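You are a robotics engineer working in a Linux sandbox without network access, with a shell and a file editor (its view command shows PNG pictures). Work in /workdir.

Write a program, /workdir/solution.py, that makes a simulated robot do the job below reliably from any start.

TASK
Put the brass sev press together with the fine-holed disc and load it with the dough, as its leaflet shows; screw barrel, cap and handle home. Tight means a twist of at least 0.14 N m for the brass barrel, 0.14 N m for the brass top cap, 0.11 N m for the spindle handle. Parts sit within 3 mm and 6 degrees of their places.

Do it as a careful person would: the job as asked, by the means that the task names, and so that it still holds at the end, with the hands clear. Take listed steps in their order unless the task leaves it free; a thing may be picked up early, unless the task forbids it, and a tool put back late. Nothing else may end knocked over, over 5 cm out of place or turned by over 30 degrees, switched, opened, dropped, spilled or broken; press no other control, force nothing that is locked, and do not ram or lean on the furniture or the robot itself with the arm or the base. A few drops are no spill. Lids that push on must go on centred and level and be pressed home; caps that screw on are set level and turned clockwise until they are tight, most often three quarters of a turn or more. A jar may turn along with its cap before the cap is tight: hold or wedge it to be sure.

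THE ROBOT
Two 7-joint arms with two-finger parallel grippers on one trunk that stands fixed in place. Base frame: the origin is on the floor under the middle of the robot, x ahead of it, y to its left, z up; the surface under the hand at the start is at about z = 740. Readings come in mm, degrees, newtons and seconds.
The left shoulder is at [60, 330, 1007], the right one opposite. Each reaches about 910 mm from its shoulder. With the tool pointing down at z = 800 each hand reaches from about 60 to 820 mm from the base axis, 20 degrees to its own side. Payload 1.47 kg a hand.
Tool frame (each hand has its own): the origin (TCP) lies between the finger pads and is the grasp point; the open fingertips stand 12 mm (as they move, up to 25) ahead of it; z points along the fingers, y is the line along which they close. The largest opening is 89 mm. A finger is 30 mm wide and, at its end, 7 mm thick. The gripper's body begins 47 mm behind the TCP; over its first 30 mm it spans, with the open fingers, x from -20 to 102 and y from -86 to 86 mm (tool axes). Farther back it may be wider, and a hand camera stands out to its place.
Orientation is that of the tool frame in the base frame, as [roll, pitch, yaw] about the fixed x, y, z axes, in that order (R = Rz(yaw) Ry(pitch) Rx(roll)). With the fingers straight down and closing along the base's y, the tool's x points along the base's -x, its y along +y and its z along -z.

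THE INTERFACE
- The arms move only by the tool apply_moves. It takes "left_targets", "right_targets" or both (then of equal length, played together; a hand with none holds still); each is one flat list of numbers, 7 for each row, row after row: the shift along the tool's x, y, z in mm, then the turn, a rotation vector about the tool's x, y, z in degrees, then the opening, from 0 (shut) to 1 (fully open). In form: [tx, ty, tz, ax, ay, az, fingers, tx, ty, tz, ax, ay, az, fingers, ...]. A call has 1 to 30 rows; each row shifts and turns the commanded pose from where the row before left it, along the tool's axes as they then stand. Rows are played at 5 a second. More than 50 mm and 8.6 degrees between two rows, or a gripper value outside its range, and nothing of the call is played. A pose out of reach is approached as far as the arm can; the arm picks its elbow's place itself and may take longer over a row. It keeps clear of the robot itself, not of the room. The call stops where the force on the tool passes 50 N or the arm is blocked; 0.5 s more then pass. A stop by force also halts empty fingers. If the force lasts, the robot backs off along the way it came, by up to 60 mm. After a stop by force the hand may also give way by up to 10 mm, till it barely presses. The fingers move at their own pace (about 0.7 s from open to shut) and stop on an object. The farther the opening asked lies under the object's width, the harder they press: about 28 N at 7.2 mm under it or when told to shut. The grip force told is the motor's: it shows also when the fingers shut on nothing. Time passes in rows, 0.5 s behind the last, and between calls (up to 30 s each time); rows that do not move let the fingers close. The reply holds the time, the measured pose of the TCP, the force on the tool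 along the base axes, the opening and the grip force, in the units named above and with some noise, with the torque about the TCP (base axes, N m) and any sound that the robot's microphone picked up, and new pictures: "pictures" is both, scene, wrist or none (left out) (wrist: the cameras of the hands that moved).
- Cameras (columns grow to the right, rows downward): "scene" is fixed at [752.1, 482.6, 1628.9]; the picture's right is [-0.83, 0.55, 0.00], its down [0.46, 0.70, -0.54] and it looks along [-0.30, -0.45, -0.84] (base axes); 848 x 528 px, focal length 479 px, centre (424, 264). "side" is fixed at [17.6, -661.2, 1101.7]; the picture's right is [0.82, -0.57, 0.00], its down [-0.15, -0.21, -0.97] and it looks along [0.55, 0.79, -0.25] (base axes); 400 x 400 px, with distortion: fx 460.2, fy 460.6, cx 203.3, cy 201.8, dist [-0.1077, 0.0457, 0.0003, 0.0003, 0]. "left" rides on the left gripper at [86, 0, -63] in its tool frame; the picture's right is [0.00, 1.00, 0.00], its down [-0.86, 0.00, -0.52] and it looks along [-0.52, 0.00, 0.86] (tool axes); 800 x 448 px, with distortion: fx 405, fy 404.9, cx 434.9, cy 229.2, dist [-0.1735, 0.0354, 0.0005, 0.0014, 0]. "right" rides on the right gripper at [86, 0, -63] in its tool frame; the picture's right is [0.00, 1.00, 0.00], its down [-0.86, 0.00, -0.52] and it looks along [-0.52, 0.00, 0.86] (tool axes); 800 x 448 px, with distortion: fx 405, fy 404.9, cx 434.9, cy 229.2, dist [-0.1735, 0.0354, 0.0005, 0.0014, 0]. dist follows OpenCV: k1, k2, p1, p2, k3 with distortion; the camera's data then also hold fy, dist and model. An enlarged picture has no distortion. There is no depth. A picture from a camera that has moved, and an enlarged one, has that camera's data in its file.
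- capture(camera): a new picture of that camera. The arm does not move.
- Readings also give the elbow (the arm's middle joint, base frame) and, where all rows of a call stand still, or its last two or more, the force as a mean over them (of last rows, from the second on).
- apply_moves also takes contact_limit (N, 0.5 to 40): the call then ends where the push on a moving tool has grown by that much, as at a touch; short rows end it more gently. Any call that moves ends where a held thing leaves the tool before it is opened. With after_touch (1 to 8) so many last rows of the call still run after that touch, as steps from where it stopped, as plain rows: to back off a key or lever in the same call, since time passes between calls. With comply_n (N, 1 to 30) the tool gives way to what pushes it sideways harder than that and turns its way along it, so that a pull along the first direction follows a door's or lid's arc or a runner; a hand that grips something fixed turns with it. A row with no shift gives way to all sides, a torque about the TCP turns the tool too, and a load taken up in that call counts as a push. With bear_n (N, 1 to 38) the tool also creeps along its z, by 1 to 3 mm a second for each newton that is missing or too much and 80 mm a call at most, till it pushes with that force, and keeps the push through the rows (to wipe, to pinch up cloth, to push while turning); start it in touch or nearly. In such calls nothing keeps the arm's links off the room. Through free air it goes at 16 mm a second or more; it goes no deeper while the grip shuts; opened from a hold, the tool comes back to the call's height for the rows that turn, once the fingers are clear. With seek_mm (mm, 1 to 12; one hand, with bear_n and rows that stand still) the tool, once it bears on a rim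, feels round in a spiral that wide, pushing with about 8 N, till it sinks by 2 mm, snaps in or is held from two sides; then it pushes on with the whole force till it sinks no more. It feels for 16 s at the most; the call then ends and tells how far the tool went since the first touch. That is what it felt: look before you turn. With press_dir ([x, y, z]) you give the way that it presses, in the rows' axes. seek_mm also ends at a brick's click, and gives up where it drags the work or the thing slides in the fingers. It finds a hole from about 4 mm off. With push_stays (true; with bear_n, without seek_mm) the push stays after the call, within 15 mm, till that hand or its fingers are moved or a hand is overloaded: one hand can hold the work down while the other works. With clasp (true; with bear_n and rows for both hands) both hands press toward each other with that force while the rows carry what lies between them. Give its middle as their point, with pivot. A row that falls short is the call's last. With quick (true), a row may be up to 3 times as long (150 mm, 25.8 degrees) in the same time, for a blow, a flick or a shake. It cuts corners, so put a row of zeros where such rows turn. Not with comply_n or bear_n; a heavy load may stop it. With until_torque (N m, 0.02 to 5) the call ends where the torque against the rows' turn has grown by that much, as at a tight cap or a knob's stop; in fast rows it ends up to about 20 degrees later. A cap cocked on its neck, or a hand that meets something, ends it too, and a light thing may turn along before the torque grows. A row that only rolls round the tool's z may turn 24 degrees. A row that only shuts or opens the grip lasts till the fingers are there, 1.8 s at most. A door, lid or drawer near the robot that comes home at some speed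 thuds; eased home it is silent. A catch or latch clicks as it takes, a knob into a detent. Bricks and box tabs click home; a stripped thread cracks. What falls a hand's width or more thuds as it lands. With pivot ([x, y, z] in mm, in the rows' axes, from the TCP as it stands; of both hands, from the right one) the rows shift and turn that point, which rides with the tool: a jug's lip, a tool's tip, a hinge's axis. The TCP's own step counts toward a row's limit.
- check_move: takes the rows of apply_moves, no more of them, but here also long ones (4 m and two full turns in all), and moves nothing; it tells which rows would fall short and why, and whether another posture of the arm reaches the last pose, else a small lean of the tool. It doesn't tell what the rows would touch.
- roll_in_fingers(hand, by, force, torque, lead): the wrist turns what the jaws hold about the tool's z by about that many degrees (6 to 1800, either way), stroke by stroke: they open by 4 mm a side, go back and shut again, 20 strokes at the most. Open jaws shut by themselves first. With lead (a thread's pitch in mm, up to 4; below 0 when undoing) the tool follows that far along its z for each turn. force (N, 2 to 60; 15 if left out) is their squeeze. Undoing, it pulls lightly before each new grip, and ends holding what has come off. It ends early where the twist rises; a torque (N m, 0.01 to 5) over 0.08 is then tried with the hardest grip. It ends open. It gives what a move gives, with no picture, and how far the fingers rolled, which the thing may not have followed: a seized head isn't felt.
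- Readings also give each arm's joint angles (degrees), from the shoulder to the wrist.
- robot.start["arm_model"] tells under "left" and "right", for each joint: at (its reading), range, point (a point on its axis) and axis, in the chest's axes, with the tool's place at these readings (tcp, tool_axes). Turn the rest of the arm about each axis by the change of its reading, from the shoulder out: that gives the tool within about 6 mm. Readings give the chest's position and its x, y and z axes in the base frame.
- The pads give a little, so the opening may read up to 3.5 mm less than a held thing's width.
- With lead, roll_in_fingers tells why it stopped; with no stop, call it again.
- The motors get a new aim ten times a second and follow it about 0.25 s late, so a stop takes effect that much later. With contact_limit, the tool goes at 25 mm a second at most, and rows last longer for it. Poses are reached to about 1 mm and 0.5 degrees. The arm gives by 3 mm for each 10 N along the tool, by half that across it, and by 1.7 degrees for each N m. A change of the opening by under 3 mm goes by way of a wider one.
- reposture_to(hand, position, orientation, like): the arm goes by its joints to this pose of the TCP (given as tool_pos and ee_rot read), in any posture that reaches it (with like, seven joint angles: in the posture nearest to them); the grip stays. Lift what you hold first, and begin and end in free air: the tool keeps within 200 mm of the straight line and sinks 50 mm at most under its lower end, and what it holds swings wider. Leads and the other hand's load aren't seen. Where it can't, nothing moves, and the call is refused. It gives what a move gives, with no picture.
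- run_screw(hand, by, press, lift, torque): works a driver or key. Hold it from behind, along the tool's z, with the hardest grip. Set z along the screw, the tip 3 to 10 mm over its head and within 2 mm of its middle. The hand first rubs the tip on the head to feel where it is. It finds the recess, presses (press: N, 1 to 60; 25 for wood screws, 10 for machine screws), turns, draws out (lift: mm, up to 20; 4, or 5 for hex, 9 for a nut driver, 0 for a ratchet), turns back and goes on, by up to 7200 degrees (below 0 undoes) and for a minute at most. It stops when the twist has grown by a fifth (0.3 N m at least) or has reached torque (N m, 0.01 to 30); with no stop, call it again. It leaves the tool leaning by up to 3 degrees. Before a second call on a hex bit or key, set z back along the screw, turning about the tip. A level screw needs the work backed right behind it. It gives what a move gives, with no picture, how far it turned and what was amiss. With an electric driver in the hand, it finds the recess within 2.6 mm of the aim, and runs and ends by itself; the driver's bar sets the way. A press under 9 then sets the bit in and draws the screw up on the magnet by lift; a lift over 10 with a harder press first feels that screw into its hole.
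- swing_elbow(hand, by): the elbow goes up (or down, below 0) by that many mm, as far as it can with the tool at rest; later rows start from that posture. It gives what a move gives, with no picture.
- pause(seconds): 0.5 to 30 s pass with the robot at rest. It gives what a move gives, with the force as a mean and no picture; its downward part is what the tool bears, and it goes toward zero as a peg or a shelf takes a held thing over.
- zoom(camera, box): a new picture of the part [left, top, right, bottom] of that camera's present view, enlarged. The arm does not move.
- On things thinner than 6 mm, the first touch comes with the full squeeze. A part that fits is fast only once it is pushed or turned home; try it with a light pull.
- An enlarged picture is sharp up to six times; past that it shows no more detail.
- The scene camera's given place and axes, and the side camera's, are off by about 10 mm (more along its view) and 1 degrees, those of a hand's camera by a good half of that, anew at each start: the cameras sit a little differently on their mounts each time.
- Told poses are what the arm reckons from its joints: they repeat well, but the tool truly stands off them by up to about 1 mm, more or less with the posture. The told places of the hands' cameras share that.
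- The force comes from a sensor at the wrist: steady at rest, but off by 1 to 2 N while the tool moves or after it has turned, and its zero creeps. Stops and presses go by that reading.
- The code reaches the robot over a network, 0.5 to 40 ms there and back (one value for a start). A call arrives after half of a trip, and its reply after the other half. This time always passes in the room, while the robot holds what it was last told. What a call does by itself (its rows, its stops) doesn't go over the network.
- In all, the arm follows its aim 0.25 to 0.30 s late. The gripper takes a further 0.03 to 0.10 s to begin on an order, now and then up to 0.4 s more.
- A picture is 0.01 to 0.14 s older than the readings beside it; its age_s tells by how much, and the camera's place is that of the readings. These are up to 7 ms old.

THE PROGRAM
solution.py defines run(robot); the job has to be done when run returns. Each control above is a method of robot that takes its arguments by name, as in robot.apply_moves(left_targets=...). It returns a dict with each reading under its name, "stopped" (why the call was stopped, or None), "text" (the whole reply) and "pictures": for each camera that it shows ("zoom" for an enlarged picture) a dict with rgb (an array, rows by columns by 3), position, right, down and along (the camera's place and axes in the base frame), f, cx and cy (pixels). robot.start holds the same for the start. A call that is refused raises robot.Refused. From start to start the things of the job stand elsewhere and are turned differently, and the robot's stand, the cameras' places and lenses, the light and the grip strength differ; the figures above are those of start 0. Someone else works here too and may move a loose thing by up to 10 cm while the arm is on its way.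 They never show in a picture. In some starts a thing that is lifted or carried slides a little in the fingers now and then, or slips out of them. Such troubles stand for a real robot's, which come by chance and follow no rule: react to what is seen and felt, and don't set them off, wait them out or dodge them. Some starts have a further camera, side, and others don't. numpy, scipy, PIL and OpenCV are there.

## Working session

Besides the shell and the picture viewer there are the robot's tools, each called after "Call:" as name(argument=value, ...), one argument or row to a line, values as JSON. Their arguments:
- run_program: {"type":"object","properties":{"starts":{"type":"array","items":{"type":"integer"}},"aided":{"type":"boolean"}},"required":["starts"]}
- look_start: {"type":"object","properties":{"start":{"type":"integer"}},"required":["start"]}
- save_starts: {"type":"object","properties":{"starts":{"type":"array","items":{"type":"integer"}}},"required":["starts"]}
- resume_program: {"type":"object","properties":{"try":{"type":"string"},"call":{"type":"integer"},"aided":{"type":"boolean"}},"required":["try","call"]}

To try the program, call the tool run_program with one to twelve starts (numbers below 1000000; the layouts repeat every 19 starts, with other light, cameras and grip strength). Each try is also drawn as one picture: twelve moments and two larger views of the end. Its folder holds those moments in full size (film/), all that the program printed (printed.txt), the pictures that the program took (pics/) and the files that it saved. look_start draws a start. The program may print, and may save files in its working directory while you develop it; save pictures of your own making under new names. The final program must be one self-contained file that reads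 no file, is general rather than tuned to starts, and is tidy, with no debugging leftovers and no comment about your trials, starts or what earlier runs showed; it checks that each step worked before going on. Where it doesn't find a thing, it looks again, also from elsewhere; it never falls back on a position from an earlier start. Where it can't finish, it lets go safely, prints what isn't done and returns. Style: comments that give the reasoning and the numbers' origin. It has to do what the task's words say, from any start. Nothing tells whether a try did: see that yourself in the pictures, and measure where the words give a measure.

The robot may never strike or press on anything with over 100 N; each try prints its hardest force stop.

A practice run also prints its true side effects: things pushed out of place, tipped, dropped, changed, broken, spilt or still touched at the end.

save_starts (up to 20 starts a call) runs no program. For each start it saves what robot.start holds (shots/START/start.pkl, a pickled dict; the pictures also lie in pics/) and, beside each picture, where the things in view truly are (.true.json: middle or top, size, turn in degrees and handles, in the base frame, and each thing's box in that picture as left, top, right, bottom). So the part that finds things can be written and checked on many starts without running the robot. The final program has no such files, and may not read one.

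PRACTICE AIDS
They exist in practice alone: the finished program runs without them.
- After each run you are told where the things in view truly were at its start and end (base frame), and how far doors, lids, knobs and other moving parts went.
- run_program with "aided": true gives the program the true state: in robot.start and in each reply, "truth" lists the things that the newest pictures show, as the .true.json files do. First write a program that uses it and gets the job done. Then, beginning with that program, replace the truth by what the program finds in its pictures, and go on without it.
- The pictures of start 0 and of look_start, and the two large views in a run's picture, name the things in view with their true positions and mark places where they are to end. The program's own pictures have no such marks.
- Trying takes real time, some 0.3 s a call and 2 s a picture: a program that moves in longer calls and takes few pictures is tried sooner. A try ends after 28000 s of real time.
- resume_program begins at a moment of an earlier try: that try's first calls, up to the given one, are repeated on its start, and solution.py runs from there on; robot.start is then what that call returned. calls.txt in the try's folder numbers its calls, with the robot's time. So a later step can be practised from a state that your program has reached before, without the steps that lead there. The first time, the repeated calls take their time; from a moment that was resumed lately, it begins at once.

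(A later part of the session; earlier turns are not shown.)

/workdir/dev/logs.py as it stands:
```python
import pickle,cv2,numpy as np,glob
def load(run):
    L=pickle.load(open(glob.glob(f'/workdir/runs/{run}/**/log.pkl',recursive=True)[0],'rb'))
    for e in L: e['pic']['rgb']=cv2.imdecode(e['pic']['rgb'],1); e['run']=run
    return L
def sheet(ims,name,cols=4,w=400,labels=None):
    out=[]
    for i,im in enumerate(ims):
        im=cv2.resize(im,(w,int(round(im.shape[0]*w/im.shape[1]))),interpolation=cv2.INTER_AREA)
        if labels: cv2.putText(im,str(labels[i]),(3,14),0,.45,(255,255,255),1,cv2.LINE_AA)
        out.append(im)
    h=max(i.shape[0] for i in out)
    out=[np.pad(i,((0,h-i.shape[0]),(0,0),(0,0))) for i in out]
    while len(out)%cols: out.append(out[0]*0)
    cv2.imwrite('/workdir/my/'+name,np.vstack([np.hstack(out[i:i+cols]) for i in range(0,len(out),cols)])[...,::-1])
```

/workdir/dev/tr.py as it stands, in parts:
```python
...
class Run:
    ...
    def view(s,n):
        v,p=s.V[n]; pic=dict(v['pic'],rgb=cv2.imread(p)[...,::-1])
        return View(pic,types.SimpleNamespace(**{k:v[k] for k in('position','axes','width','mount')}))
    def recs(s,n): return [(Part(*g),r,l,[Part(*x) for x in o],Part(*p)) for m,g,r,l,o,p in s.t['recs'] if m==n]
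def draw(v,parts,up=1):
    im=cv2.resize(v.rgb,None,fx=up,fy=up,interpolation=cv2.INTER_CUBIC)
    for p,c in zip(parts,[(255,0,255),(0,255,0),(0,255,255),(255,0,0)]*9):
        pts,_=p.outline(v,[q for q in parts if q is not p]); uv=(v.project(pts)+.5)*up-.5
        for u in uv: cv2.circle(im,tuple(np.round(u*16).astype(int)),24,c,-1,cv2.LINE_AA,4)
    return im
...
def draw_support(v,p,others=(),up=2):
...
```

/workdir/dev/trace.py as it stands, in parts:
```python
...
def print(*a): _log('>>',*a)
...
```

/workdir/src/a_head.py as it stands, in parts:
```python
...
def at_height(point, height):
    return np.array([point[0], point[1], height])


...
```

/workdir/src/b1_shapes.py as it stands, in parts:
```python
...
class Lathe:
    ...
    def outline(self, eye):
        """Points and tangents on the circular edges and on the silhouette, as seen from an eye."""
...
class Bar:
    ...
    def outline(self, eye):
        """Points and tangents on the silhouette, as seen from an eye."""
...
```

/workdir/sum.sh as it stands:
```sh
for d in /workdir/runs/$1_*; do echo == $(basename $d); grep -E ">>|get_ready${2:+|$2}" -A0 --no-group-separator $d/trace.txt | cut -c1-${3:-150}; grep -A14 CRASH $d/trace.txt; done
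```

Call:
run_program(
  starts=[95,99,102,104,105,106,107,108],
  aided=true,
)

```text
start 95: the program ran to its end; ended at 627 s after 432 calls; force stops 0; side effects: none; picture: runs/028_start95/film.png
truly, at the start (base frame, mm): brass foot ring middle [433.0, 91.0, 775.0], turned -90.0 degrees; fine-holed disc middle [423.0, 341.0, 763.0], turned -90.0 degrees; gram dough roll middle [552.0, -224.0, 780.0], turned -80.0 degrees; brass piston middle [413.0, -219.0, 762.0], turned 158.0 degrees; brass barrel middle [521.0, 180.0, 797.0], turned -164.0 degrees; brass top cap middle [516.0, -68.0, 763.0], turned -21.0 degrees; spindle handle middle [473.0, -169.0, 802.0], turned -90.0 degrees; slotted disc middle [378.0, 251.0, 763.0], turned -90.0 degrees; blue board middle [403.0, 91.0, 760.0], turned -90.0 degrees; star disc middle [333.0, 341.0, 763.0], turned -90.0 degrees; saffron napkin middle [483.0, -412.0, 760.0], its own corners [[573.0, -337.0, 741.0], [464.0, -367.0, 741.0], [414.0, -400.0, 741.0], [534.0, -479.0, 744.0]], 23% lying open; sev press leaflet middle [722.0, 302.0, 873.0], turned -81.0 degrees
truly, at the end (base frame, mm): brass foot ring middle [431.0, 92.0, 775.0], turned -93.0 degrees; fine-holed disc middle [433.0, 91.0, 773.0], turned -57.0 degrees; gram dough roll middle [431.0, 92.0, 804.0], turned -91.0 degrees; brass piston middle [431.0, 91.0, 847.0], turned -176.0 degrees; brass barrel middle [431.0, 92.0, 822.0], turned -171.0 degrees; brass top cap middle [431.0, 92.0, 871.0], turned -24.0 degrees; spindle handle middle [431.0, 92.0, 914.0], turned -92.0 degrees; star disc middle [333.0, 342.0, 763.0], turned -90.0 degrees; saffron napkin middle [483.0, -412.0, 760.0], its own corners [[573.0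, -337.0, 741.0], [464.0, -367.0, 741.0], [414.0, -400.0, 741.0], [534.0, -479.0, 744.0]], 23% lying open; slotted disc middle [378.0, 252.0, 763.0], turned -90.0 degrees; sev press leaflet middle [722.0, 302.0, 873.0], turned -81.0 degrees; blue board middle [404.0, 92.0, 760.0], turned -90.0 degrees

start 99: the program ran to its end; ended at 695 s after 468 calls; force stops 0; side effects: none; picture: runs/028_start99/film.png
truly, at the start (base frame, mm): brass foot ring middle [474.0, 142.0, 775.0], turned 95.0 degrees; fine-holed disc middle [433.0, 354.0, 763.0], turned -90.0 degrees; gram dough roll middle [288.0, -110.0, 780.0], turned 9.0 degrees; brass piston middle [283.0, -179.0, 762.0], turned -127.0 degrees; brass barrel middle [305.0, 62.0, 797.0], turned -1.0 degrees; brass top cap middle [556.0, -223.0, 761.0], turned 59.0 degrees; spindle handle middle [485.0, -156.0, 802.0], turned -90.0 degrees; slotted disc middle [388.0, 264.0, 763.0], turned -90.0 degrees; blue board middle [414.0, 104.0, 760.0], turned -90.0 degrees; star disc middle [343.0, 354.0, 763.0], turned -90.0 degrees; saffron napkin middle [483.0, -412.0, 760.0], its own corners [[573.0, -337.0, 741.0], [464.0, -367.0, 741.0], [414.0, -400.0, 741.0], [534.0, -479.0, 744.0]], 23% lying open
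truly, at the end (base frame, mm): brass foot ring middle [470.0, 147.0, 775.0], turned 90.0 degrees; fine-holed disc middle [469.0, 147.0, 773.0], turned -92.0 degrees; gram dough roll middle [471.0, 146.0, 804.0], turned -13.0 degrees; brass piston middle [469.0, 147.0, 847.0], turned -136.0 degrees; brass barrel middle [470.0, 147.0, 822.0], turned -1.0 degrees; brass top cap middle [470.0, 147.0, 871.0], turned 46.0 degrees; spindle handle middle [470.0, 147.0, 914.0], turned -96.0 degrees; star disc middle [343.0, 354.0, 763.0], turned -90.0 degrees; saffron napkin middle [483.0, -412.0, 760.0], its own corners [[573.0, -337.0, 741.0], [464.0, -367.0, 741.0], [414.0, -400.0, 741.0], [534.0, -479.0, 744.0]], 23% lying open; slotted disc middle [388.0, 264.0, 763.0], turned -90.0 degrees; blue board middle [415.0, 104.0, 760.0], turned -90.0 degrees

start 102: the program ran to its end; ended at 348 s after 226 calls; force stops 0; side effects: none; picture: runs/028_start102/film.png
truly, at the start (base frame, mm): brass foot ring middle [501.0, -11.0, 775.0], turned -130.0 degrees; fine-holed disc middle [468.0, 267.0, 763.0], turned -88.0 degrees; gram dough roll middle [376.0, -262.0, 780.0], turned 149.0 degrees; brass piston middle [390.0, -6.0, 762.0], turned 126.0 degrees; brass barrel middle [514.0, 177.0, 797.0], turned 123.0 degrees; brass top cap middle [636.0, -223.0, 762.0], turned 39.0 degrees; spindle handle middle [533.0, -241.0, 802.0], turned -88.0 degrees; saffron napkin middle [533.0, -462.0, 760.0], its own corners [[623.0, -387.0, 741.0], [514.0, -417.0, 741.0], [464.0, -450.0, 741.0], [584.0, -529.0, 744.0]], 23% lying open; slotted disc middle [426.0, 176.0, 763.0], turned -88.0 degrees; star disc middle [378.0, 264.0, 763.0], turned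 -88.0 degrees; blue board middle [455.0, 16.0, 760.0], turned -88.0 degrees; red checked tea towel middle [759.0, -495.0, 767.0], its own corners [[885.0, -530.0, 745.0], [783.0, -494.0, 741.0], [620.0, -455.0, 743.0], [757.0, -422.0, 741.0]], 18% lying open
truly, at the end (base frame, mm): brass foot ring middle [499.0, -6.0, 775.0], turned -127.0 degrees; fine-holed disc middle [500.0, -7.0, 773.0], turned -86.0 degrees; gram dough roll middle [499.0, -7.0, 804.0], turned 148.0 degrees; brass piston middle [499.0, -7.0, 847.0], turned 113.0 degrees; brass barrel middle [499.0, -6.0, 822.0], turned 127.0 degrees; brass top cap middle [637.0, -224.0, 762.0], turned 39.0 degrees; spindle handle middle [533.0, -241.0, 802.0], turned -88.0 degrees; star disc middle [378.0, 264.0, 763.0], turned -88.0 degrees; saffron napkin middle [533.0, -462.0, 760.0], its own corners [[623.0, -387.0, 741.0], [514.0, -417.0, 741.0], [464.0, -450.0, 741.0], [584.0, -529.0, 744.0]], 23% lying open; red checked tea towel middle [759.0, -495.0, 767.0], its own corners [[885.0, -530.0, 745.0], [783.0, -494.0, 741.0], [620.0, -455.0, 743.0], [757.0, -422.0, 741.0]], 18% lying open; slotted disc middle [426.0, 176.0, 763.0], turned -88.0 degrees; blue board middle [455.0, 16.0, 760.0], turned -88.0 degrees

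start 104: the program ran to its end; ended at 610 s after 411 calls; force stops 0; side effects: none; picture: runs/028_start104/film.png
truly, at the start (base frame, mm): brass foot ring middle [536.0, -29.0, 775.0], turned 165.0 degrees; fine-holed disc middle [523.0, 240.0, 763.0], turned -90.0 degrees; gram dough roll middle [528.0, -263.0, 780.0], turned -72.0 degrees; brass piston middle [375.0, -56.0, 762.0], turned 6.0 degrees; brass barrel middle [608.0, 250.0, 797.0], turned 30.0 degrees; brass top cap middle [669.0, -71.0, 763.0], turned 178.0 degrees; spindle handle middle [574.0, -269.0, 802.0], turned -90.0 degrees; slotted disc middle [478.0, 150.0, 763.0], turned -90.0 degrees; star disc middle [433.0, 240.0, 763.0], turned -90.0 degrees; blue board middle [503.0, -10.0, 760.0], turned -90.0 degrees; saffron napkin middle [583.0, -512.0, 760.0], its own corners [[673.0, -437.0, 741.0], [564.0, -467.0, 741.0], [514.0, -500.0, 741.0], [634.0, -579.0, 744.0]], 23% lying open
truly, at the end (base frame, mm): brass foot ring middle [537.0, -20.0, 775.0], turned 167.0 degrees; fine-holed disc middle [537.0, -20.0, 773.0], turned -82.0 degrees; gram dough roll middle [537.0, -21.0, 804.0], turned -64.0 degrees; brass piston middle [538.0, -19.0, 847.0], turned 2.0 degrees; brass barrel middle [537.0, -20.0, 822.0], turned 34.0 degrees; brass top cap middle [537.0, -20.0, 871.0], turned 175.0 degrees; spindle handle middle [537.0, -20.0, 914.0], turned -90.0 degrees; star disc middle [433.0, 240.0, 763.0], turned -90.0 degrees; slotted disc middle [478.0, 150.0, 763.0], turned -90.0 degrees; saffron napkin middle [583.0, -512.0, 760.0], its own corners [[673.0, -437.0, 741.0], [564.0, -467.0, 741.0], [514.0, -500.0, 741.0], [634.0, -579.0, 744.0]], 23%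 lying open

start 105: the program ran to its end; ended at 661 s after 444 calls; force stops 0; side effects: none; picture: runs/028_start105/film.png
truly, at the start (base frame, mm): brass foot ring middle [468.0, 118.0, 775.0], turned -45.0 degrees; fine-holed disc middle [418.0, 357.0, 763.0], turned -88.0 degrees; gram dough roll middle [423.0, -4.0, 780.0], turned 151.0 degrees; brass piston middle [245.0, -10.0, 762.0], turned 10.0 degrees; brass barrel middle [343.0, 67.0, 797.0], turned 34.0 degrees; brass top cap middle [463.0, 291.0, 763.0], turned 94.0 degrees; spindle handle middle [481.0, -151.0, 802.0], turned -88.0 degrees; slotted disc middle [375.0, 266.0, 763.0], turned -88.0 degrees; blue board middle [404.0, 107.0, 760.0], turned -88.0 degrees; star disc middle [328.0, 355.0, 763.0], turned -88.0 degrees; saffron napkin middle [483.0, -412.0, 760.0], its own corners [[573.0, -337.0, 741.0], [464.0, -367.0, 741.0], [414.0, -400.0, 741.0], [534.0, -479.0, 744.0]], 23% lying open; sev press leaflet middle [759.0, 198.0, 873.0], turned -101.0 degrees
truly, at the end (base frame, mm): brass foot ring middle [464.0, 122.0, 775.0], turned -45.0 degrees; fine-holed disc middle [463.0, 121.0, 773.0], turned -91.0 degrees; gram dough roll middle [463.0, 122.0, 804.0], turned 147.0 degrees; brass piston middle [464.0, 121.0, 847.0], turned 12.0 degrees; brass barrel middle [464.0, 122.0, 822.0], turned 29.0 degrees; brass top cap middle [464.0, 122.0, 871.0], turned 90.0 degrees; spindle handle middle [464.0, 122.0, 914.0], turned -87.0 degrees; star disc middle [328.0, 355.0, 763.0], turned -88.0 degrees; saffron napkin middle [483.0, -412.0, 760.0], its own corners [[573.0, -337.0, 741.0], [464.0, -367.0, 741.0], [414.0, -400.0, 741.0], [534.0, -479.0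, 744.0]], 23% lying open; slotted disc middle [375.0, 266.0, 763.0], turned -88.0 degrees; blue board middle [405.0, 107.0, 760.0], turned -88.0 degrees

start 106: the program ran to its end; ended at 680 s after 471 calls; force stops 0; side effects: none; picture: runs/028_start106/film.png
truly, at the start (base frame, mm): brass foot ring middle [462.0, 67.0, 775.0], turned -143.0 degrees; fine-holed disc middle [485.0, 300.0, 763.0], turned -90.0 degrees; gram dough roll middle [613.0, -212.0, 780.0], turned -87.0 degrees; brass piston middle [619.0, -87.0, 762.0], turned -25.0 degrees; brass barrel middle [582.0, 249.0, 797.0], turned 132.0 degrees; brass top cap middle [361.0, 117.0, 763.0], turned 147.0 degrees; spindle handle middle [535.0, -210.0, 802.0], turned -90.0 degrees; blue board middle [465.0, 50.0, 760.0], turned -90.0 degrees; slotted disc middle [440.0, 210.0, 763.0], turned -90.0 degrees; star disc middle [395.0, 300.0, 763.0], turned -90.0 degrees; saffron napkin middle [533.0, -462.0, 760.0], its own corners [[623.0, -387.0, 741.0], [514.0, -417.0, 741.0], [464.0, -450.0, 741.0], [584.0, -529.0, 744.0]], 23% lying open
truly, at the end (base frame, mm): brass foot ring middle [442.0, 66.0, 775.0], turned -140.0 degrees; fine-holed disc middle [442.0, 66.0, 773.0], turned -118.0 degrees; gram dough roll middle [443.0, 65.0, 804.0], turned -76.0 degrees; brass piston middle [442.0, 66.0, 847.0], turned -18.0 degrees; brass barrel middle [442.0, 66.0, 822.0], turned 131.0 degrees; brass top cap middle [442.0, 66.0, 871.0], turned 149.0 degrees; spindle handle middle [442.0, 66.0, 914.0], turned -93.0 degrees; star disc middle [395.0, 300.0, 763.0], turned -90.0 degrees; slotted disc middle [440.0, 210.0, 763.0], turned -90.0 degrees; saffron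 napkin middle [533.0, -462.0, 760.0], its own corners [[623.0, -387.0, 741.0], [514.0, -417.0, 741.0], [464.0, -450.0, 741.0], [584.0, -529.0, 744.0]], 23% lying open

start 107: the program ran to its end; ended at 631 s after 431 calls; force stops 0; side effects: none; picture: runs/028_start107/film.png
truly, at the start (base frame, mm): brass foot ring middle [510.0, 162.0, 775.0], turned 13.0 degrees; fine-holed disc middle [529.0, 407.0, 763.0], turned -89.0 degrees; gram dough roll middle [388.0, 81.0, 780.0], turned 143.0 degrees; brass piston middle [416.0, 188.0, 762.0], turned -34.0 degrees; brass barrel middle [609.0, 334.0, 797.0], turned 67.0 degrees; brass top cap middle [517.0, -21.0, 763.0], turned -10.0 degrees; spindle handle middle [586.0, -102.0, 802.0], turned -89.0 degrees; star disc middle [439.0, 406.0, 763.0], turned -89.0 degrees; slotted disc middle [485.0, 317.0, 763.0], turned -89.0 degrees; saffron napkin middle [583.0, -362.0, 760.0], its own corners [[673.0, -287.0, 741.0], [564.0, -317.0, 741.0], [514.0, -350.0, 741.0], [634.0, -429.0, 744.0]], 23% lying open; blue board middle [512.0, 157.0, 760.0], turned -89.0 degrees
truly, at the end (base frame, mm): brass foot ring middle [505.0, 165.0, 775.0], turned 19.0 degrees; fine-holed disc middle [506.0, 165.0, 773.0], turned -112.0 degrees; gram dough roll middle [506.0, 166.0, 804.0], turned 126.0 degrees; brass piston middle [505.0, 165.0, 847.0], turned -36.0 degrees; brass barrel middle [505.0, 165.0, 822.0], turned 73.0 degrees; brass top cap middle [505.0, 165.0, 871.0], turned -3.0 degrees; spindle handle middle [505.0, 165.0, 914.0], turned -87.0 degrees; star disc middle [439.0, 406.0, 763.0], turned -89.0 degrees; slotted disc middle [486.0, 317.0, 763.0], turned -89.0 degrees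; saffron napkin middle [583.0, -362.0, 760.0], its own corners [[673.0, -287.0, 741.0], [564.0, -317.0, 741.0], [514.0, -350.0, 741.0], [634.0, -429.0, 744.0]], 23% lying open; blue board middle [513.0, 158.0, 760.0], turned -89.0 degrees

start 108: the program ran to its end; ended at 673 s after 466 calls; force stops 0; side effects: none; picture: runs/028_start108/film.png
truly, at the start (base frame, mm): brass foot ring middle [441.0, 110.0, 775.0], turned -151.0 degrees; fine-holed disc middle [418.0, 366.0, 763.0], turned -89.0 degrees; gram dough roll middle [260.0, 200.0, 780.0], turned -60.0 degrees; brass piston middle [340.0, -187.0, 762.0], turned -20.0 degrees; brass barrel middle [516.0, 361.0, 797.0], turned -132.0 degrees; brass top cap middle [521.0, -46.0, 763.0], turned -87.0 degrees; spindle handle middle [476.0, -143.0, 802.0], turned -89.0 degrees; blue board middle [402.0, 116.0, 760.0], turned -89.0 degrees; star disc middle [328.0, 365.0, 763.0], turned -89.0 degrees; slotted disc middle [375.0, 275.0, 763.0], turned -89.0 degrees; sev press leaflet middle [749.0, 246.0, 873.0], turned -75.0 degrees
truly, at the end (base frame, mm): brass foot ring middle [434.0, 111.0, 775.0], turned -155.0 degrees; fine-holed disc middle [434.0, 110.0, 773.0], turned -88.0 degrees; gram dough roll middle [435.0, 109.0, 804.0], turned -64.0 degrees; brass piston middle [433.0, 111.0, 847.0], turned -22.0 degrees; brass barrel middle [434.0, 111.0, 822.0], turned -139.0 degrees; brass top cap middle [434.0, 111.0, 871.0], turned -96.0 degrees; spindle handle middle [434.0, 111.0, 914.0], turned -86.0 degrees; star disc middle [328.0, 365.0, 763.0], turned -89.0 degrees; slotted disc middle [375.0, 275.0, 763.0], turned -89.0 degrees; saffron napkin middle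 [483.0, -412.0, 760.0], its own corners [[573.0, -338.0, 741.0], [464.0, -367.0, 741.0], [414.0, -400.0, 741.0], [533.0, -479.0, 744.0]], 23% lying open; blue board middle [402.0, 116.0, 760.0], turned -89.0 degrees
```

```bash
cd /workdir && sh sum.sh 028 '' 150 | grep -v "is home" | head -90
```

```text
== 028_start102
38 57s get_ready (dough:0.97 barrel:0.95 piston:0.98 disc:1.00) (disc stand disc)
62 91s get_ready (dough:0.97 barrel:0.95 piston:0.98 disc:1.00 cap:0.94 handle:0.91) (disc stand disc)
220 343s >> Trouble with the cap: the right hand fell short of [ 697. -221.  924.].
223 346s >> Stopped: the right hand fell short of [ 671. -229.  964.].
226 348s >> Stopped: the right hand fell short of [ 668. -229.  974.].
226 348s >> Not done: cap, handle.
226 348s >> cpu 60
== 028_start104
39 58s get_ready (disc:0.99 piston:0.99 cap:0.94 barrel:0.94 dough:0.87 handle:0.93) (disc disc stand)
61 89s get_ready (disc:0.99 piston:0.99 cap:0.94 barrel:0.94 dough:0.87 handle:0.93) (disc disc stand)
411 610s >> The press is put together and loaded.
411 610s >> cpu 28
== 028_start105
35 55s get_ready (dough:0.92 barrel:0.88 piston:0.96 disc:1.00 cap:0.93) (stand disc disc)
58 86s get_ready (dough:0.92 barrel:0.88 piston:0.96 disc:1.00 cap:0.93 handle:0.90) (stand disc disc)
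444 662s >> The press is put together and loaded.
444 662s >> cpu 29
== 028_start106
41 58s get_ready (dough:0.95 cap:0.93 piston:0.94 handle:0.92 disc:1.00 barrel:0.90) (stand disc disc disc)
63 90s get_ready (dough:0.95 cap:0.93 piston:0.94 handle:0.92 disc:1.00 barrel:0.90) (stand disc disc disc)
471 680s >> The press is put together and loaded.
471 680s >> cpu 31
== 028_start107
38 57s get_ready (dough:0.96 piston:0.96 cap:0.93 barrel:0.91 handle:0.96 disc:1.00) (stand disc disc)
61 90s get_ready (dough:0.96 piston:0.96 cap:0.93 barrel:0.91 handle:0.96 disc:1.00) (stand disc disc)
431 631s >> The press is put together and loaded.
431 631s >> cpu 26
== 028_start108
41 50s get_ready (dough:0.95 cap:0.90 piston:0.98 handle:0.95 disc:1.00 barrel:0.89) (disc stand disc)
64 82s get_ready (dough:0.95 cap:0.90 piston:0.98 handle:0.95 disc:1.00 barrel:0.89) (disc stand disc)
182 253s >> Trouble with the piston: stopped in row 7 (right hand): the held thing left the tool; the commanded pose is now the measured one.
466 673s >> The press is put together and loaded.
466 673s >> cpu 54
== 028_start95
37 55s get_ready (barrel:0.89 dough:0.95 cap:0.93 piston:0.99 handle:0.94 disc:1.00) (stand disc disc)
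59 86s get_ready (barrel:0.89 dough:0.95 cap:0.93 piston:0.99 handle:0.94 disc:1.00) (stand disc disc)
432 626s >> The press is put together and loaded.
432 626s >> cpu 28
== 028_start99
39 62s get_ready (dough:0.98 barrel:0.90 piston:0.81 handle:0.92 cap:0.92 disc:0.96) (disc stand disc disc)
61 93s get_ready (dough:0.98 barrel:0.90 piston:0.81 handle:0.92 cap:0.92 disc:0.96) (disc stand disc disc)
183 278s >> Trouble with the piston: stopped in row 13 (right hand): the held thing left the tool; the commanded pose is now the measured one.
468 695s >> The press is put together and loaded.
468 695s >> cpu 40
```

```bash
cd /workdir && awk '$1>=213' runs/028_start102/trace.txt | cut -c1-150 | head -20; grep "rec cap" runs/028_start102/trace.txt | tail -2;  grep -h "rec disc" runs/028_start106/trace.txt runs/028_start99/trace.txt | cut -c1-100; grep -E "measure_fit|calibrate|-- " runs/028_start106/trace.txt | cut -c1-150
```

```text
214 328s   rec cap[757.1,134.5,749.5] t33 s0.39 e[114.1,354.7,-1.6]
215 328s   rec cap[382.0,251.7,770.6] t82 s0.25 e[-256.6,488.5,10.3]
216 339s move r [460.0,-290.0,1029.0] lean0 h-95 elbow1304 [-2, -15, 7, 122, 2, 73, 94]
218 339s   rec cap[633.2,-222.4,749.7] t20 s0.91 e[0.6,1.7,-0.1]
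220 343s >> Trouble with the cap: the right hand fell short of [ 697. -221.  924.].
223 346s >> Stopped: the right hand fell short of [ 671. -229.  964.].
226 348s >> Stopped: the right hand fell short of [ 668. -229.  974.].
226 348s >> Not done: cap, handle.
226 348s >> cpu 60
215 328s   rec cap[382.0,251.7,770.6] t82 s0.25 e[-256.6,488.5,10.3]
218 339s   rec cap[633.2,-222.4,749.7] t20 s0.91 e[0.6,1.7,-0.1]
28 48s   rec disc[543.7,-261.5,745.4] t2 s0.73 e[58.7,-561.5,-16.9]
31 48s   rec disc[439.6,209.8,760.7] t5 s1.00 e[-45.4,-90.1,-1.5]
38 58s   rec disc[393.7,296.8,757.6] t0 s1.00 e[-91.3,-3.2,-4.6]
39 58s   rec disc[485.7,298.4,760.6] t1 s1.00 e[0.7,-1.5,-1.7]
41 58s   rec disc[578.6,254.8,768.0] t12 s0.97 e[93.5,-45.1,5.7]
66 94s   rec disc[485.4,300.2,762.4] t0 s1.00 e[0.4,0.2,0.1]
70 102s   rec disc[485.2,301.2,764.0] t0 s0.99 e[0.2,1.2,1.7]
77 112s   rec disc[459.4,67.3,798.4] t1 s1.00 e[0.4,0.3,1.2]
27 48s   rec disc[387.3,262.8,759.4] t5 s1.00 e[-45.6,-91.3,-2.9]
31 48s   rec disc[307.9,67.5,762.6] t3 s0.97 e[-125.1,-286.5,0.4]
38 62s   rec disc[340.8,348.7,757.7] t0 s1.00 e[-92.2,-5.3,-4.5]
39 62s   rec disc[432.6,351.3,760.3] t1 s0.96 e[-0.4,-2.7,-2.0]
64 97s   rec disc[431.4,352.5,759.5] t0 s1.00 e[-1.6,-1.5,-2.8]
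68 106s   rec disc[431.5,352.6,761.8] t0 s1.00 e[-1.5,-1.4,-0.4]
74 112s   rec disc[475.4,141.1,801.3] t2 s0.93 e[-0.5,-0.9,-1.0]
22 44s calibrate left [-7.0,-7.0,-2.7,-0.5,-0.1,-0.2] ring[462.2,66.7,765.0] t0 s0.00 e[0.2,-0.3,1.0]
58 83s calibrate right [7.5,-0.5,6.9,-0.3,-0.4,-0.2] ring[460.3,67.6,763.4] t0 s0.00 e[-1.7,0.6,-0.6]
63 90s -- install disc
73 106s -- bring_to_press
77 112s measure_fit True [-0.7,-0.4,20.7] ring[462.5,66.5,763.4] t0 s0.00 e[0.5,-0.5,-0.6]
86 121s -- install barrel
95 133s -- bring_to_press
98 136s measure_fit True [-0.3,-0.1,106.0] ring[461.9,66.5,763.4] t0 s0.00 e[-0.1,-0.5,-0.6]
108 146s measure_fit True [-0.4,-0.1,106.0] ring[459.1,60.7,763.4] t0 s0.00 e[-4.9,-5.3,-21.6]
116 154s measure_fit True [-0.5,-0.2,106.0] ring[454.5,56.9,763.4] t0 s0.00 e[-3.5,-5.1,-19.6]
125 163s measure_fit True [-0.4,-0.2,106.3] ring[450.6,52.1,763.4] t0 s0.00 e[-3.4,-4.9,-19.6]
128 167s -- screw_home barrel
168 226s -- install dough
183 256s -- bring_to_press
186 261s measure_fit True [0.1,-0.3,72.4] ring[445.5,58.1,763.4] t0 s0.00 e[-3.5,0.1,-0.6]
197 275s -- install piston
207 289s -- bring_to_press
210 294s measure_fit True [1.2,-0.3,41.7] ring[447.4,58.8,763.4] t0 s0.00 e[-1.6,0.8,-0.6]
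221 306s -- install cap
231 328s -- bring_to_press
234 331s measure_fit True [0.4,-0.2,42.7] ring[447.3,57.8,763.4] t0 s0.00 e[-1.7,-0.2,-0.6]
238 335s measure_fit True [0.6,-0.5,45.0] ring[447.4,59.2,763.4] t0 s0.00 e[-0.6,-0.8,-0.6]
241 339s -- screw_home cap
282 398s -- install handle
296 432s -- bring_to_press
299 436s measure_fit True [-1.0,-1.0,107.0] ring[441.7,62.1,763.4] t0 s0.00 e[-1.3,0.1,-0.6]
303 442s -- screw_home handle
```

```bash
cd /workdir && awk '$1>=86 && $1<=140' runs/028_start106/trace.txt | grep -v " move " | cut -c1-150 | head -40;  awk '$1>=231 && $1<=247' runs/028_start106/trace.txt | grep -v " move " | cut -c1-150 | head -40; grep -h -B1 "lower_into" runs/028_*/trace.txt | grep -c False; grep -h "calibrate" runs/028_*/trace.txt | cut -c1-120
```

```text
86 121s inspect disc[462.5,66.5,771.4] t0 s0.00 e[1.5,-1.5,-0.8]
86 121s -- install barrel
88 123s   rec barrel[582.1,249.0,750.8] t0 s0.85 e[0.1,0.1,0.7]
92 129s   rec barrel[582.3,249.1,751.3] t0 s0.90 e[0.3,0.2,1.2]
95 133s close_on left 49.00 [-0.1,-0.1,106.2] w63
95 133s -- bring_to_press
98 136s   rec barrel[462.5,66.1,798.9] t0 s0.82 e[0.4,-0.6,0.8]
98 136s measure_fit True [-0.3,-0.1,106.0] ring[461.9,66.5,763.4] t0 s0.00 e[-0.1,-0.5,-0.6]
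107 146s lower_into False [463.8,65.2,907.1] 8.20
108 146s   rec barrel[463.9,65.1,801.1] t0 s0.85 e[-0.1,-0.6,1.0]
108 146s measure_fit True [-0.4,-0.1,106.0] ring[459.1,60.7,763.4] t0 s0.00 e[-4.9,-5.3,-21.6]
115 154s lower_into False [458.5,61.6,905.4] 8.20
116 154s   rec barrel[458.4,61.5,799.4] t0 s0.83 e[0.5,-0.2,0.3]
116 154s measure_fit True [-0.5,-0.2,106.0] ring[454.5,56.9,763.4] t0 s0.00 e[-3.5,-5.1,-19.6]
124 163s lower_into False [454.4,56.3,904.9] 8.20
125 163s   rec barrel[454.3,56.4,798.6] t0 s0.83 e[0.4,-0.3,0.5]
125 163s measure_fit True [-0.4,-0.2,106.3] ring[450.6,52.1,763.4] t0 s0.00 e[-3.4,-4.9,-19.6]
128 167s lower_into True [451.7,52.3,886.3] 8.20
128 167s -- screw_home barrel
130 170s twist False [451.8,53.0,881.9] w27 [-1.5,0.7,21.5] 0.03
131 172s twist False [452.3,53.5,881.5] w-31 [-2.2,1.6,22.4] 0.03
132 174s twist False [453.0,53.4,881.2] w-88 [-2.5,1.8,23.4] 0.03
133 176s twist False [453.4,52.9,880.9] w-128 [-2.3,1.0,23.6] 0.04
138 183s   rec barrel[450.3,54.8,778.8] t0 s0.90 e[0.3,-0.1,0.7]
231 328s close_on left 22.00 [0.2,-0.0,42.8] w52
231 328s -- bring_to_press
234 331s   rec cap[447.9,58.9,881.7] t1 s0.92 e[0.1,-0.1,0.7]
234 331s measure_fit True [0.4,-0.2,42.7] ring[447.3,57.8,763.4] t0 s0.00 e[-1.7,-0.2,-0.6]
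237 335s lower_into False [447.1,56.9,925.1] 7.60
238 335s   rec cap[447.4,57.6,880.1] t1 s0.93 e[0.4,-0.6,1.1]
238 335s measure_fit True [0.6,-0.5,45.0] ring[447.4,59.2,763.4] t0 s0.00 e[-0.6,-0.8,-0.6]
241 339s lower_into True [447.6,59.1,908.3] 7.60
241 339s -- screw_home cap
243 342s twist False [447.5,60.5,903.4] w8 [1.3,3.9,23.5] 0.04
244 344s twist False [448.4,61.2,903.2] w-42 [3.0,1.6,21.6] 0.04
245 346s twist False [449.1,60.3,902.9] w-92 [3.3,-0.4,22.0] 0.03
246 348s twist False [449.5,59.5,902.5] w-126 [2.3,-2.0,22.5] 0.02
4
22 44s calibrate left [0.7,5.4,-0.2,0.0,-0.2,-0.3] ring[502.4,-11.1,764.3] t0 s0.00 e[1.4,-0.1,0.3]
55 82s calibrate right [3.2,3.2,1.2,-0.4,-0.5,-0.1] ring[501.6,-11.2,764.3] t0 s0.00 e[0.6,-0.2,0.3]
23 45s calibrate right [1.4,3.2,-10.4,-0.0,-0.2,0.3] ring[536.6,-28.0,764.3] t0 s0.00 e[0.6,1.0,0.3]
56 83s calibrate left [1.7,-6.6,10.6,-0.2,-0.4,-0.5] ring[536.8,-28.4,764.5] t0 s0.00 e[0.8,0.6,0.5]
22 44s calibrate left [-6.8,-3.9,5.8,-0.2,0.0,0.0] ring[468.3,117.7,764.0] t0 s0.00 e[0.3,-0.3,0.0]
52 80s calibrate right [3.5,6.6,-9.7,-0.9,-0.2,-0.4] ring[468.2,117.5,764.0] t0 s0.00 e[0.2,-0.5,0.0]
22 44s calibrate left [-7.0,-7.0,-2.7,-0.5,-0.1,-0.2] ring[462.2,66.7,765.0] t0 s0.00 e[0.2,-0.3,1.0]
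58 83s calibrate right [7.5,-0.5,6.9,-0.3,-0.4,-0.2] ring[460.3,67.6,763.4] t0 s0.00 e[-1.7,0.6,-0.6]
22 44s calibrate left [5.5,2.8,-4.5,0.3,0.0,0.8] ring[511.3,162.2,764.4] t0 s0.00 e[1.3,0.2,0.4]
55 82s calibrate right [11.3,2.9,-5.1,-0.1,-0.1,0.2] ring[510.4,162.2,764.0] t0 s0.00 e[0.4,0.2,-0.0]
22 37s calibrate left [5.2,6.6,-8.4,0.1,0.3,-0.0] ring[440.7,110.3,764.2] t0 s0.00 e[-0.3,0.3,0.2]
58 74s calibrate right [2.1,-5.6,-10.6,0.1,0.0,0.1] ring[440.9,110.6,764.3] t0 s0.00 e[-0.1,-0.4,0.3]
22 43s calibrate left [1.6,6.0,-11.7,-0.1,-0.3,-0.4] ring[433.7,91.4,764.2] t0 s0.00 e[0.7,0.4,0.2]
54 78s calibrate right [-1.4,-4.6,0.2,0.1,-0.4,0.5] ring[434.0,90.3,764.3] t0 s0.00 e[1.0,-0.7,0.3]
23 45s calibrate left [8.3,5.1,-10.3,-0.0,0.1,0.2] ring[473.6,141.8,764.0] t0 s0.00 e[-0.4,-0.2,-0.0]
56 86s calibrate right [3.6,-4.4,1.1,-0.4,-1.4,0.3] ring[473.7,142.0,764.3] t0 s0.00 e[-0.3,-0.0,0.3]
```

```bash
cd /workdir && awk '$1>=195 && $1<=213' runs/028_start102/trace.txt | cut -c1-150 | head -20; grep "rec cap" runs/028_start102/trace.txt | head -3; cd dev; cat > t20.py <<'E'
from tr import *
r=Run('028_start102'); ims=[];lab=[]
for n in [x[0] for x in r.t['recs'] if x[1][0]=='cap' and x[0]>150][:1]+[218]:
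    v=r.view(n); g,re,l,o,p=r.recs(n)[0]
    ims.append(draw_support(v,p,o)); lab.append('%d'%(n))
ims.append(r.view(217).rgb); lab.append('217')
sheet(ims,'s.png',3,500,lab)
E
python t20.py
```

```text
195 293s   rec cap[626.7,-197.5,758.8] t27 s0.29 e[-4.7,24.4,8.3]
196 293s   rec cap[632.9,-194.9,781.7] t157 s0.37 e[-9.2,28.3,7.7]
197 293s   rec cap[347.8,335.5,770.8] t84 s0.61 e[-288.8,546.6,10.1]
199 304s move l [460.0,119.0,1029.0] lean0 h118 elbow1302 [-25, -8, 50, 112, 7, 73, 112]
200 305s reposture (-8.70 -6.40 34.70 112.40 3.80 72.80 114.40) [-0.1,0.2,0.0] None
202 305s   rec cap[727.0,121.5,792.8] t39 s0.54 e[81.8,346.4,40.8]
203 305s   rec cap[530.5,-18.6,758.9] t90 s0.43 e[-94.0,209.0,-3.1]
204 305s   rec cap[638.2,-219.2,770.6] t161 s0.59 e[-3.2,4.8,-3.6]
205 315s move l [459.0,346.0,1030.0] lean0 h88 elbow1303 [-13, -16, 10, 122, 3, 73, 85]
207 315s   rec cap[257.9,128.6,753.3] t22 s0.16 e[-381.1,357.0,3.3]
208 315s   rec cap[716.1,59.6,770.0] t84 s0.30 e[68.9,275.6,9.4]
209 315s   rec cap[755.4,97.5,754.9] t36 s0.38 e[112.0,325.5,3.4]
210 315s   rec cap[703.2,73.1,771.0] t90 s0.59 e[77.0,304.2,9.0]
211 325s move l [360.0,388.0,1030.0] lean0 h90 elbow1278 [-17, -34, 5, 137, 3, 77, 87]
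212 328s move r [460.0,-61.0,1030.0] lean0 h-120 elbow1299 [10, 1, 24, 105, 0, 74, 120]
32 48s   rec cap[518.7,177.4,768.7] t9 s0.22 e[-117.5,402.3,19.6]
38 57s   rec cap[256.0,133.3,750.6] t12 s0.15 e[-381.2,358.8,1.3]
59 86s   rec cap[528.6,288.7,749.5] t6 s0.94 e[-108.7,512.1,0.5]
```

View /workdir/my/s.png

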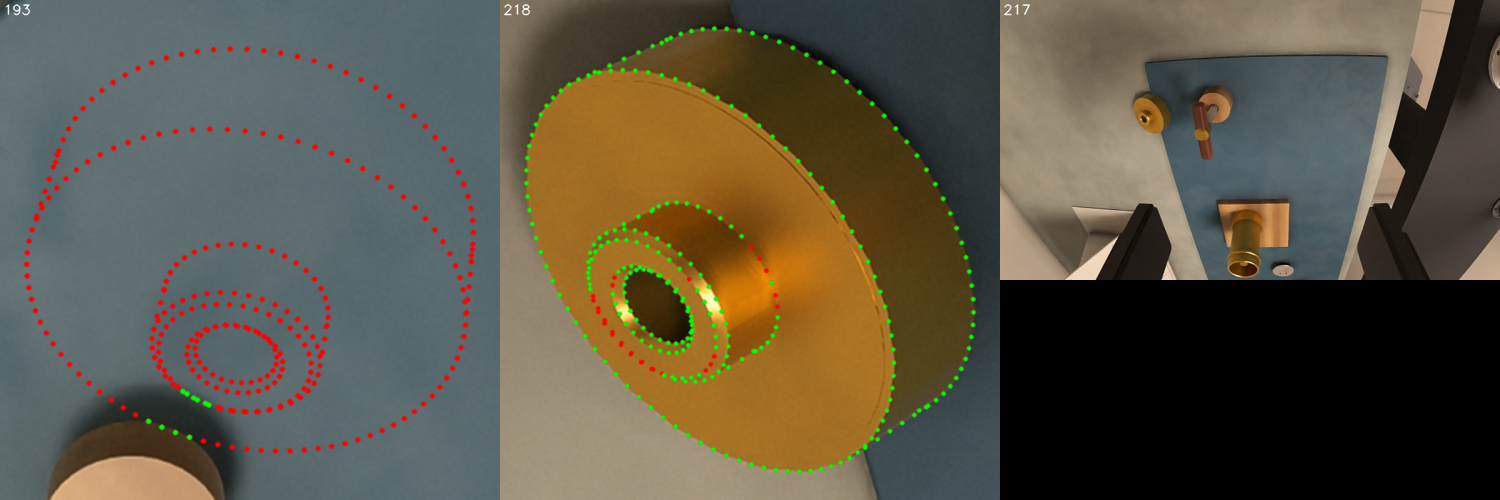

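```bash
cd /workdir/dev; cat > t20.py <<'E'
from tr import *
r=Run('028_start102'); ims=[];lab=[]
for n in [59]:
    v=r.view(n); g,re,l,o,p=r.recs(n)[0]
    ims.append(draw_support(v,p,o)); lab.append('%d'%(n)); ims.append(draw(v,[p]+o)); lab.append('')
    print(len(p.outline(v,o)[0]),len(p.outline(v)[0]))
ims.append(r.view(58).rgb); lab.append('58')
sheet(ims,'s.png',3,500,lab)
E
python t20.py
```

```text
63 298
```

View /workdir/my/s.png

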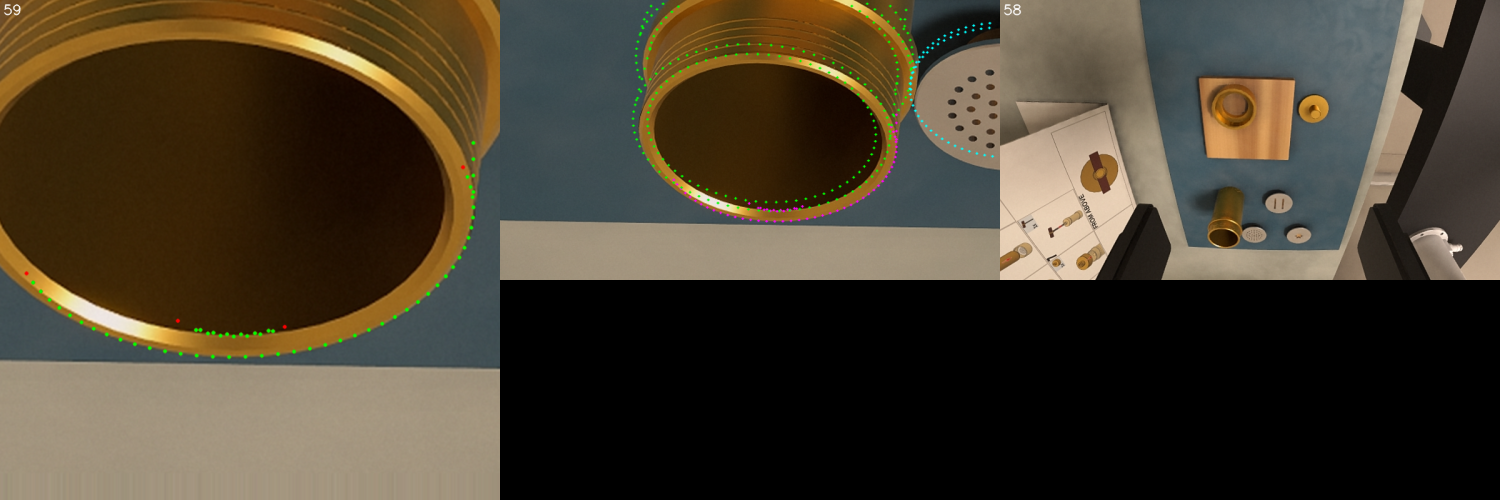

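```bash
cd /workdir/dev; cat > t27.py <<'E'
from tr import *
import json
for s in range(19):
    T={}
    for f in glob.glob('/workdir/shots/%d/pics/*.true.json'%s)+glob.glob('/workdir/shots/%d/*.true.json'%s):
        d=json.load(open(f))
        for t in (d if isinstance(d,list) else d.get('things',d.get('truth'))): T[t['name']]=np.array(t.get('centre',t.get('middle',[0,0,0])),float)
    g=lambda k:next((v for n,v in T.items() if k in n),None)
    def m(p,z,sg): o=at_height(p,z+247)-[60,330*sg,1007]; return np.hypot(o[2],np.hypot(*o[:2])-76)
    ring=g('foot ring'); out=[]
    for k,z in (('fine',924),('barrel',975),('dough',955),('piston',925),('cap',925),('handle',1005)):
        p=g(k)
        if p is None: out.append('%s ?'%k); continue
        sg=1 if p[1]>0 else -1; out.append('%s %s %d/%d'%(k[:3],'L' if sg>0 else 'R',max(m(p,z,sg),m(ring,z,sg)),max(m(p,z,-sg),m(ring,z,-sg))))
    b=g('board'); print(s,b[:2].round(),(ring-b)[:2].round(),*out)
E
python t27.py
```

```text
0 [403.  91.] [30.  0.] fin L 401/706 bar L 461/648 dou R 524/692 pis R 513/599 cap R 513/554 han R 544/622
1 [512.   8.] [42. 17.] fin L 530/697 bar L 583/708 dou L 540/636 pis R 557/684 cap R 616/713 han R 586/747
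2 [465.   0.] [ 44. -27.] fin L 523/663 bar L 553/651 dou R 504/615 pis R 520/708 cap L 524/494 han R 526/724
3 [413.  36.] [ 64. -27.] fin L 479/664 bar R 509/498 dou R 500/608 pis R 490/479 cap L 479/490 han R 522/667
4 [414. 104.] [60. 38.] fin L 412/721 bar L 435/592 dou R 585/462 pis R 575/507 cap R 575/686 han R 603/620
5 [515.   0.] [37. 27.] fin L 527/693 bar L 545/573 dou L 602/655 pis R 572/696 cap R 556/584 han R 585/754
6 [403.  66.] [52. 14.] fin L 424/681 bar L 446/538 dou R 530/628 pis R 520/541 cap L 424/527 han R 550/643
7 [455.  16.] [ 46. -27.] fin L 508/667 bar L 527/641 dou R 507/626 pis R 496/508 cap R 535/741 han R 528/709
8 [465. 100.] [ 7. -5.] fin L 430/744 bar L 524/736 dou R 551/523 pis R 541/522 cap R 541/594 han R 571/654
9 [503. -10.] [ 33. -19.] fin L 545/678 bar L 562/753 dou R 524/706 pis R 514/545 cap R 608/673 han R 545/754
10 [404. 107.] [64. 11.] fin L 417/717 bar L 439/571 dou R 564/460 pis R 555/417 cap L 417/684 han R 583/614
11 [465.  50.] [-3. 17.] fin L 436/703 bar L 500/735 dou R 526/725 pis R 558/642 cap L 436/516 han R 546/688
12 [512. 157.] [-2.  5.] fin L 436/814 bar L 519/814 dou L 448/622 pis L 436/613 cap R 613/526 han R 639/652
13 [402. 116.] [39. -5.] fin L 398/725 bar L 437/782 dou L 412/543 pis R 532/537 cap R 532/544 han R 562/605
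14 [405.  -1.] [60. 12.] fin L 469/629 bar L 489/577 dou R 526/621 pis R 482/579 cap L 469/482 han R 515/691
15 [507. -26.] [ 9. 10.] fin L 522/672 bar L 540/523 dou R 515/533 pis R 505/621 cap R 553/688 han R 536/765
16 [563.  74.] [ 34. -26.] fin L 555/779 bar L 572/714 dou R 612/565 pis R 603/643 cap R 603/555 han R 630/735
17 [414. 160.] [44. 18.] fin L 386/770 bar L 502/638 dou L 400/629 pis L 386/592 cap R 592/544 han R 619/581
18 [451.  61.] [58. -9.] fin L 480/704 bar L 500/556 dou L 492/549 pis R 539/481 cap R 539/481 han R 568/671
```

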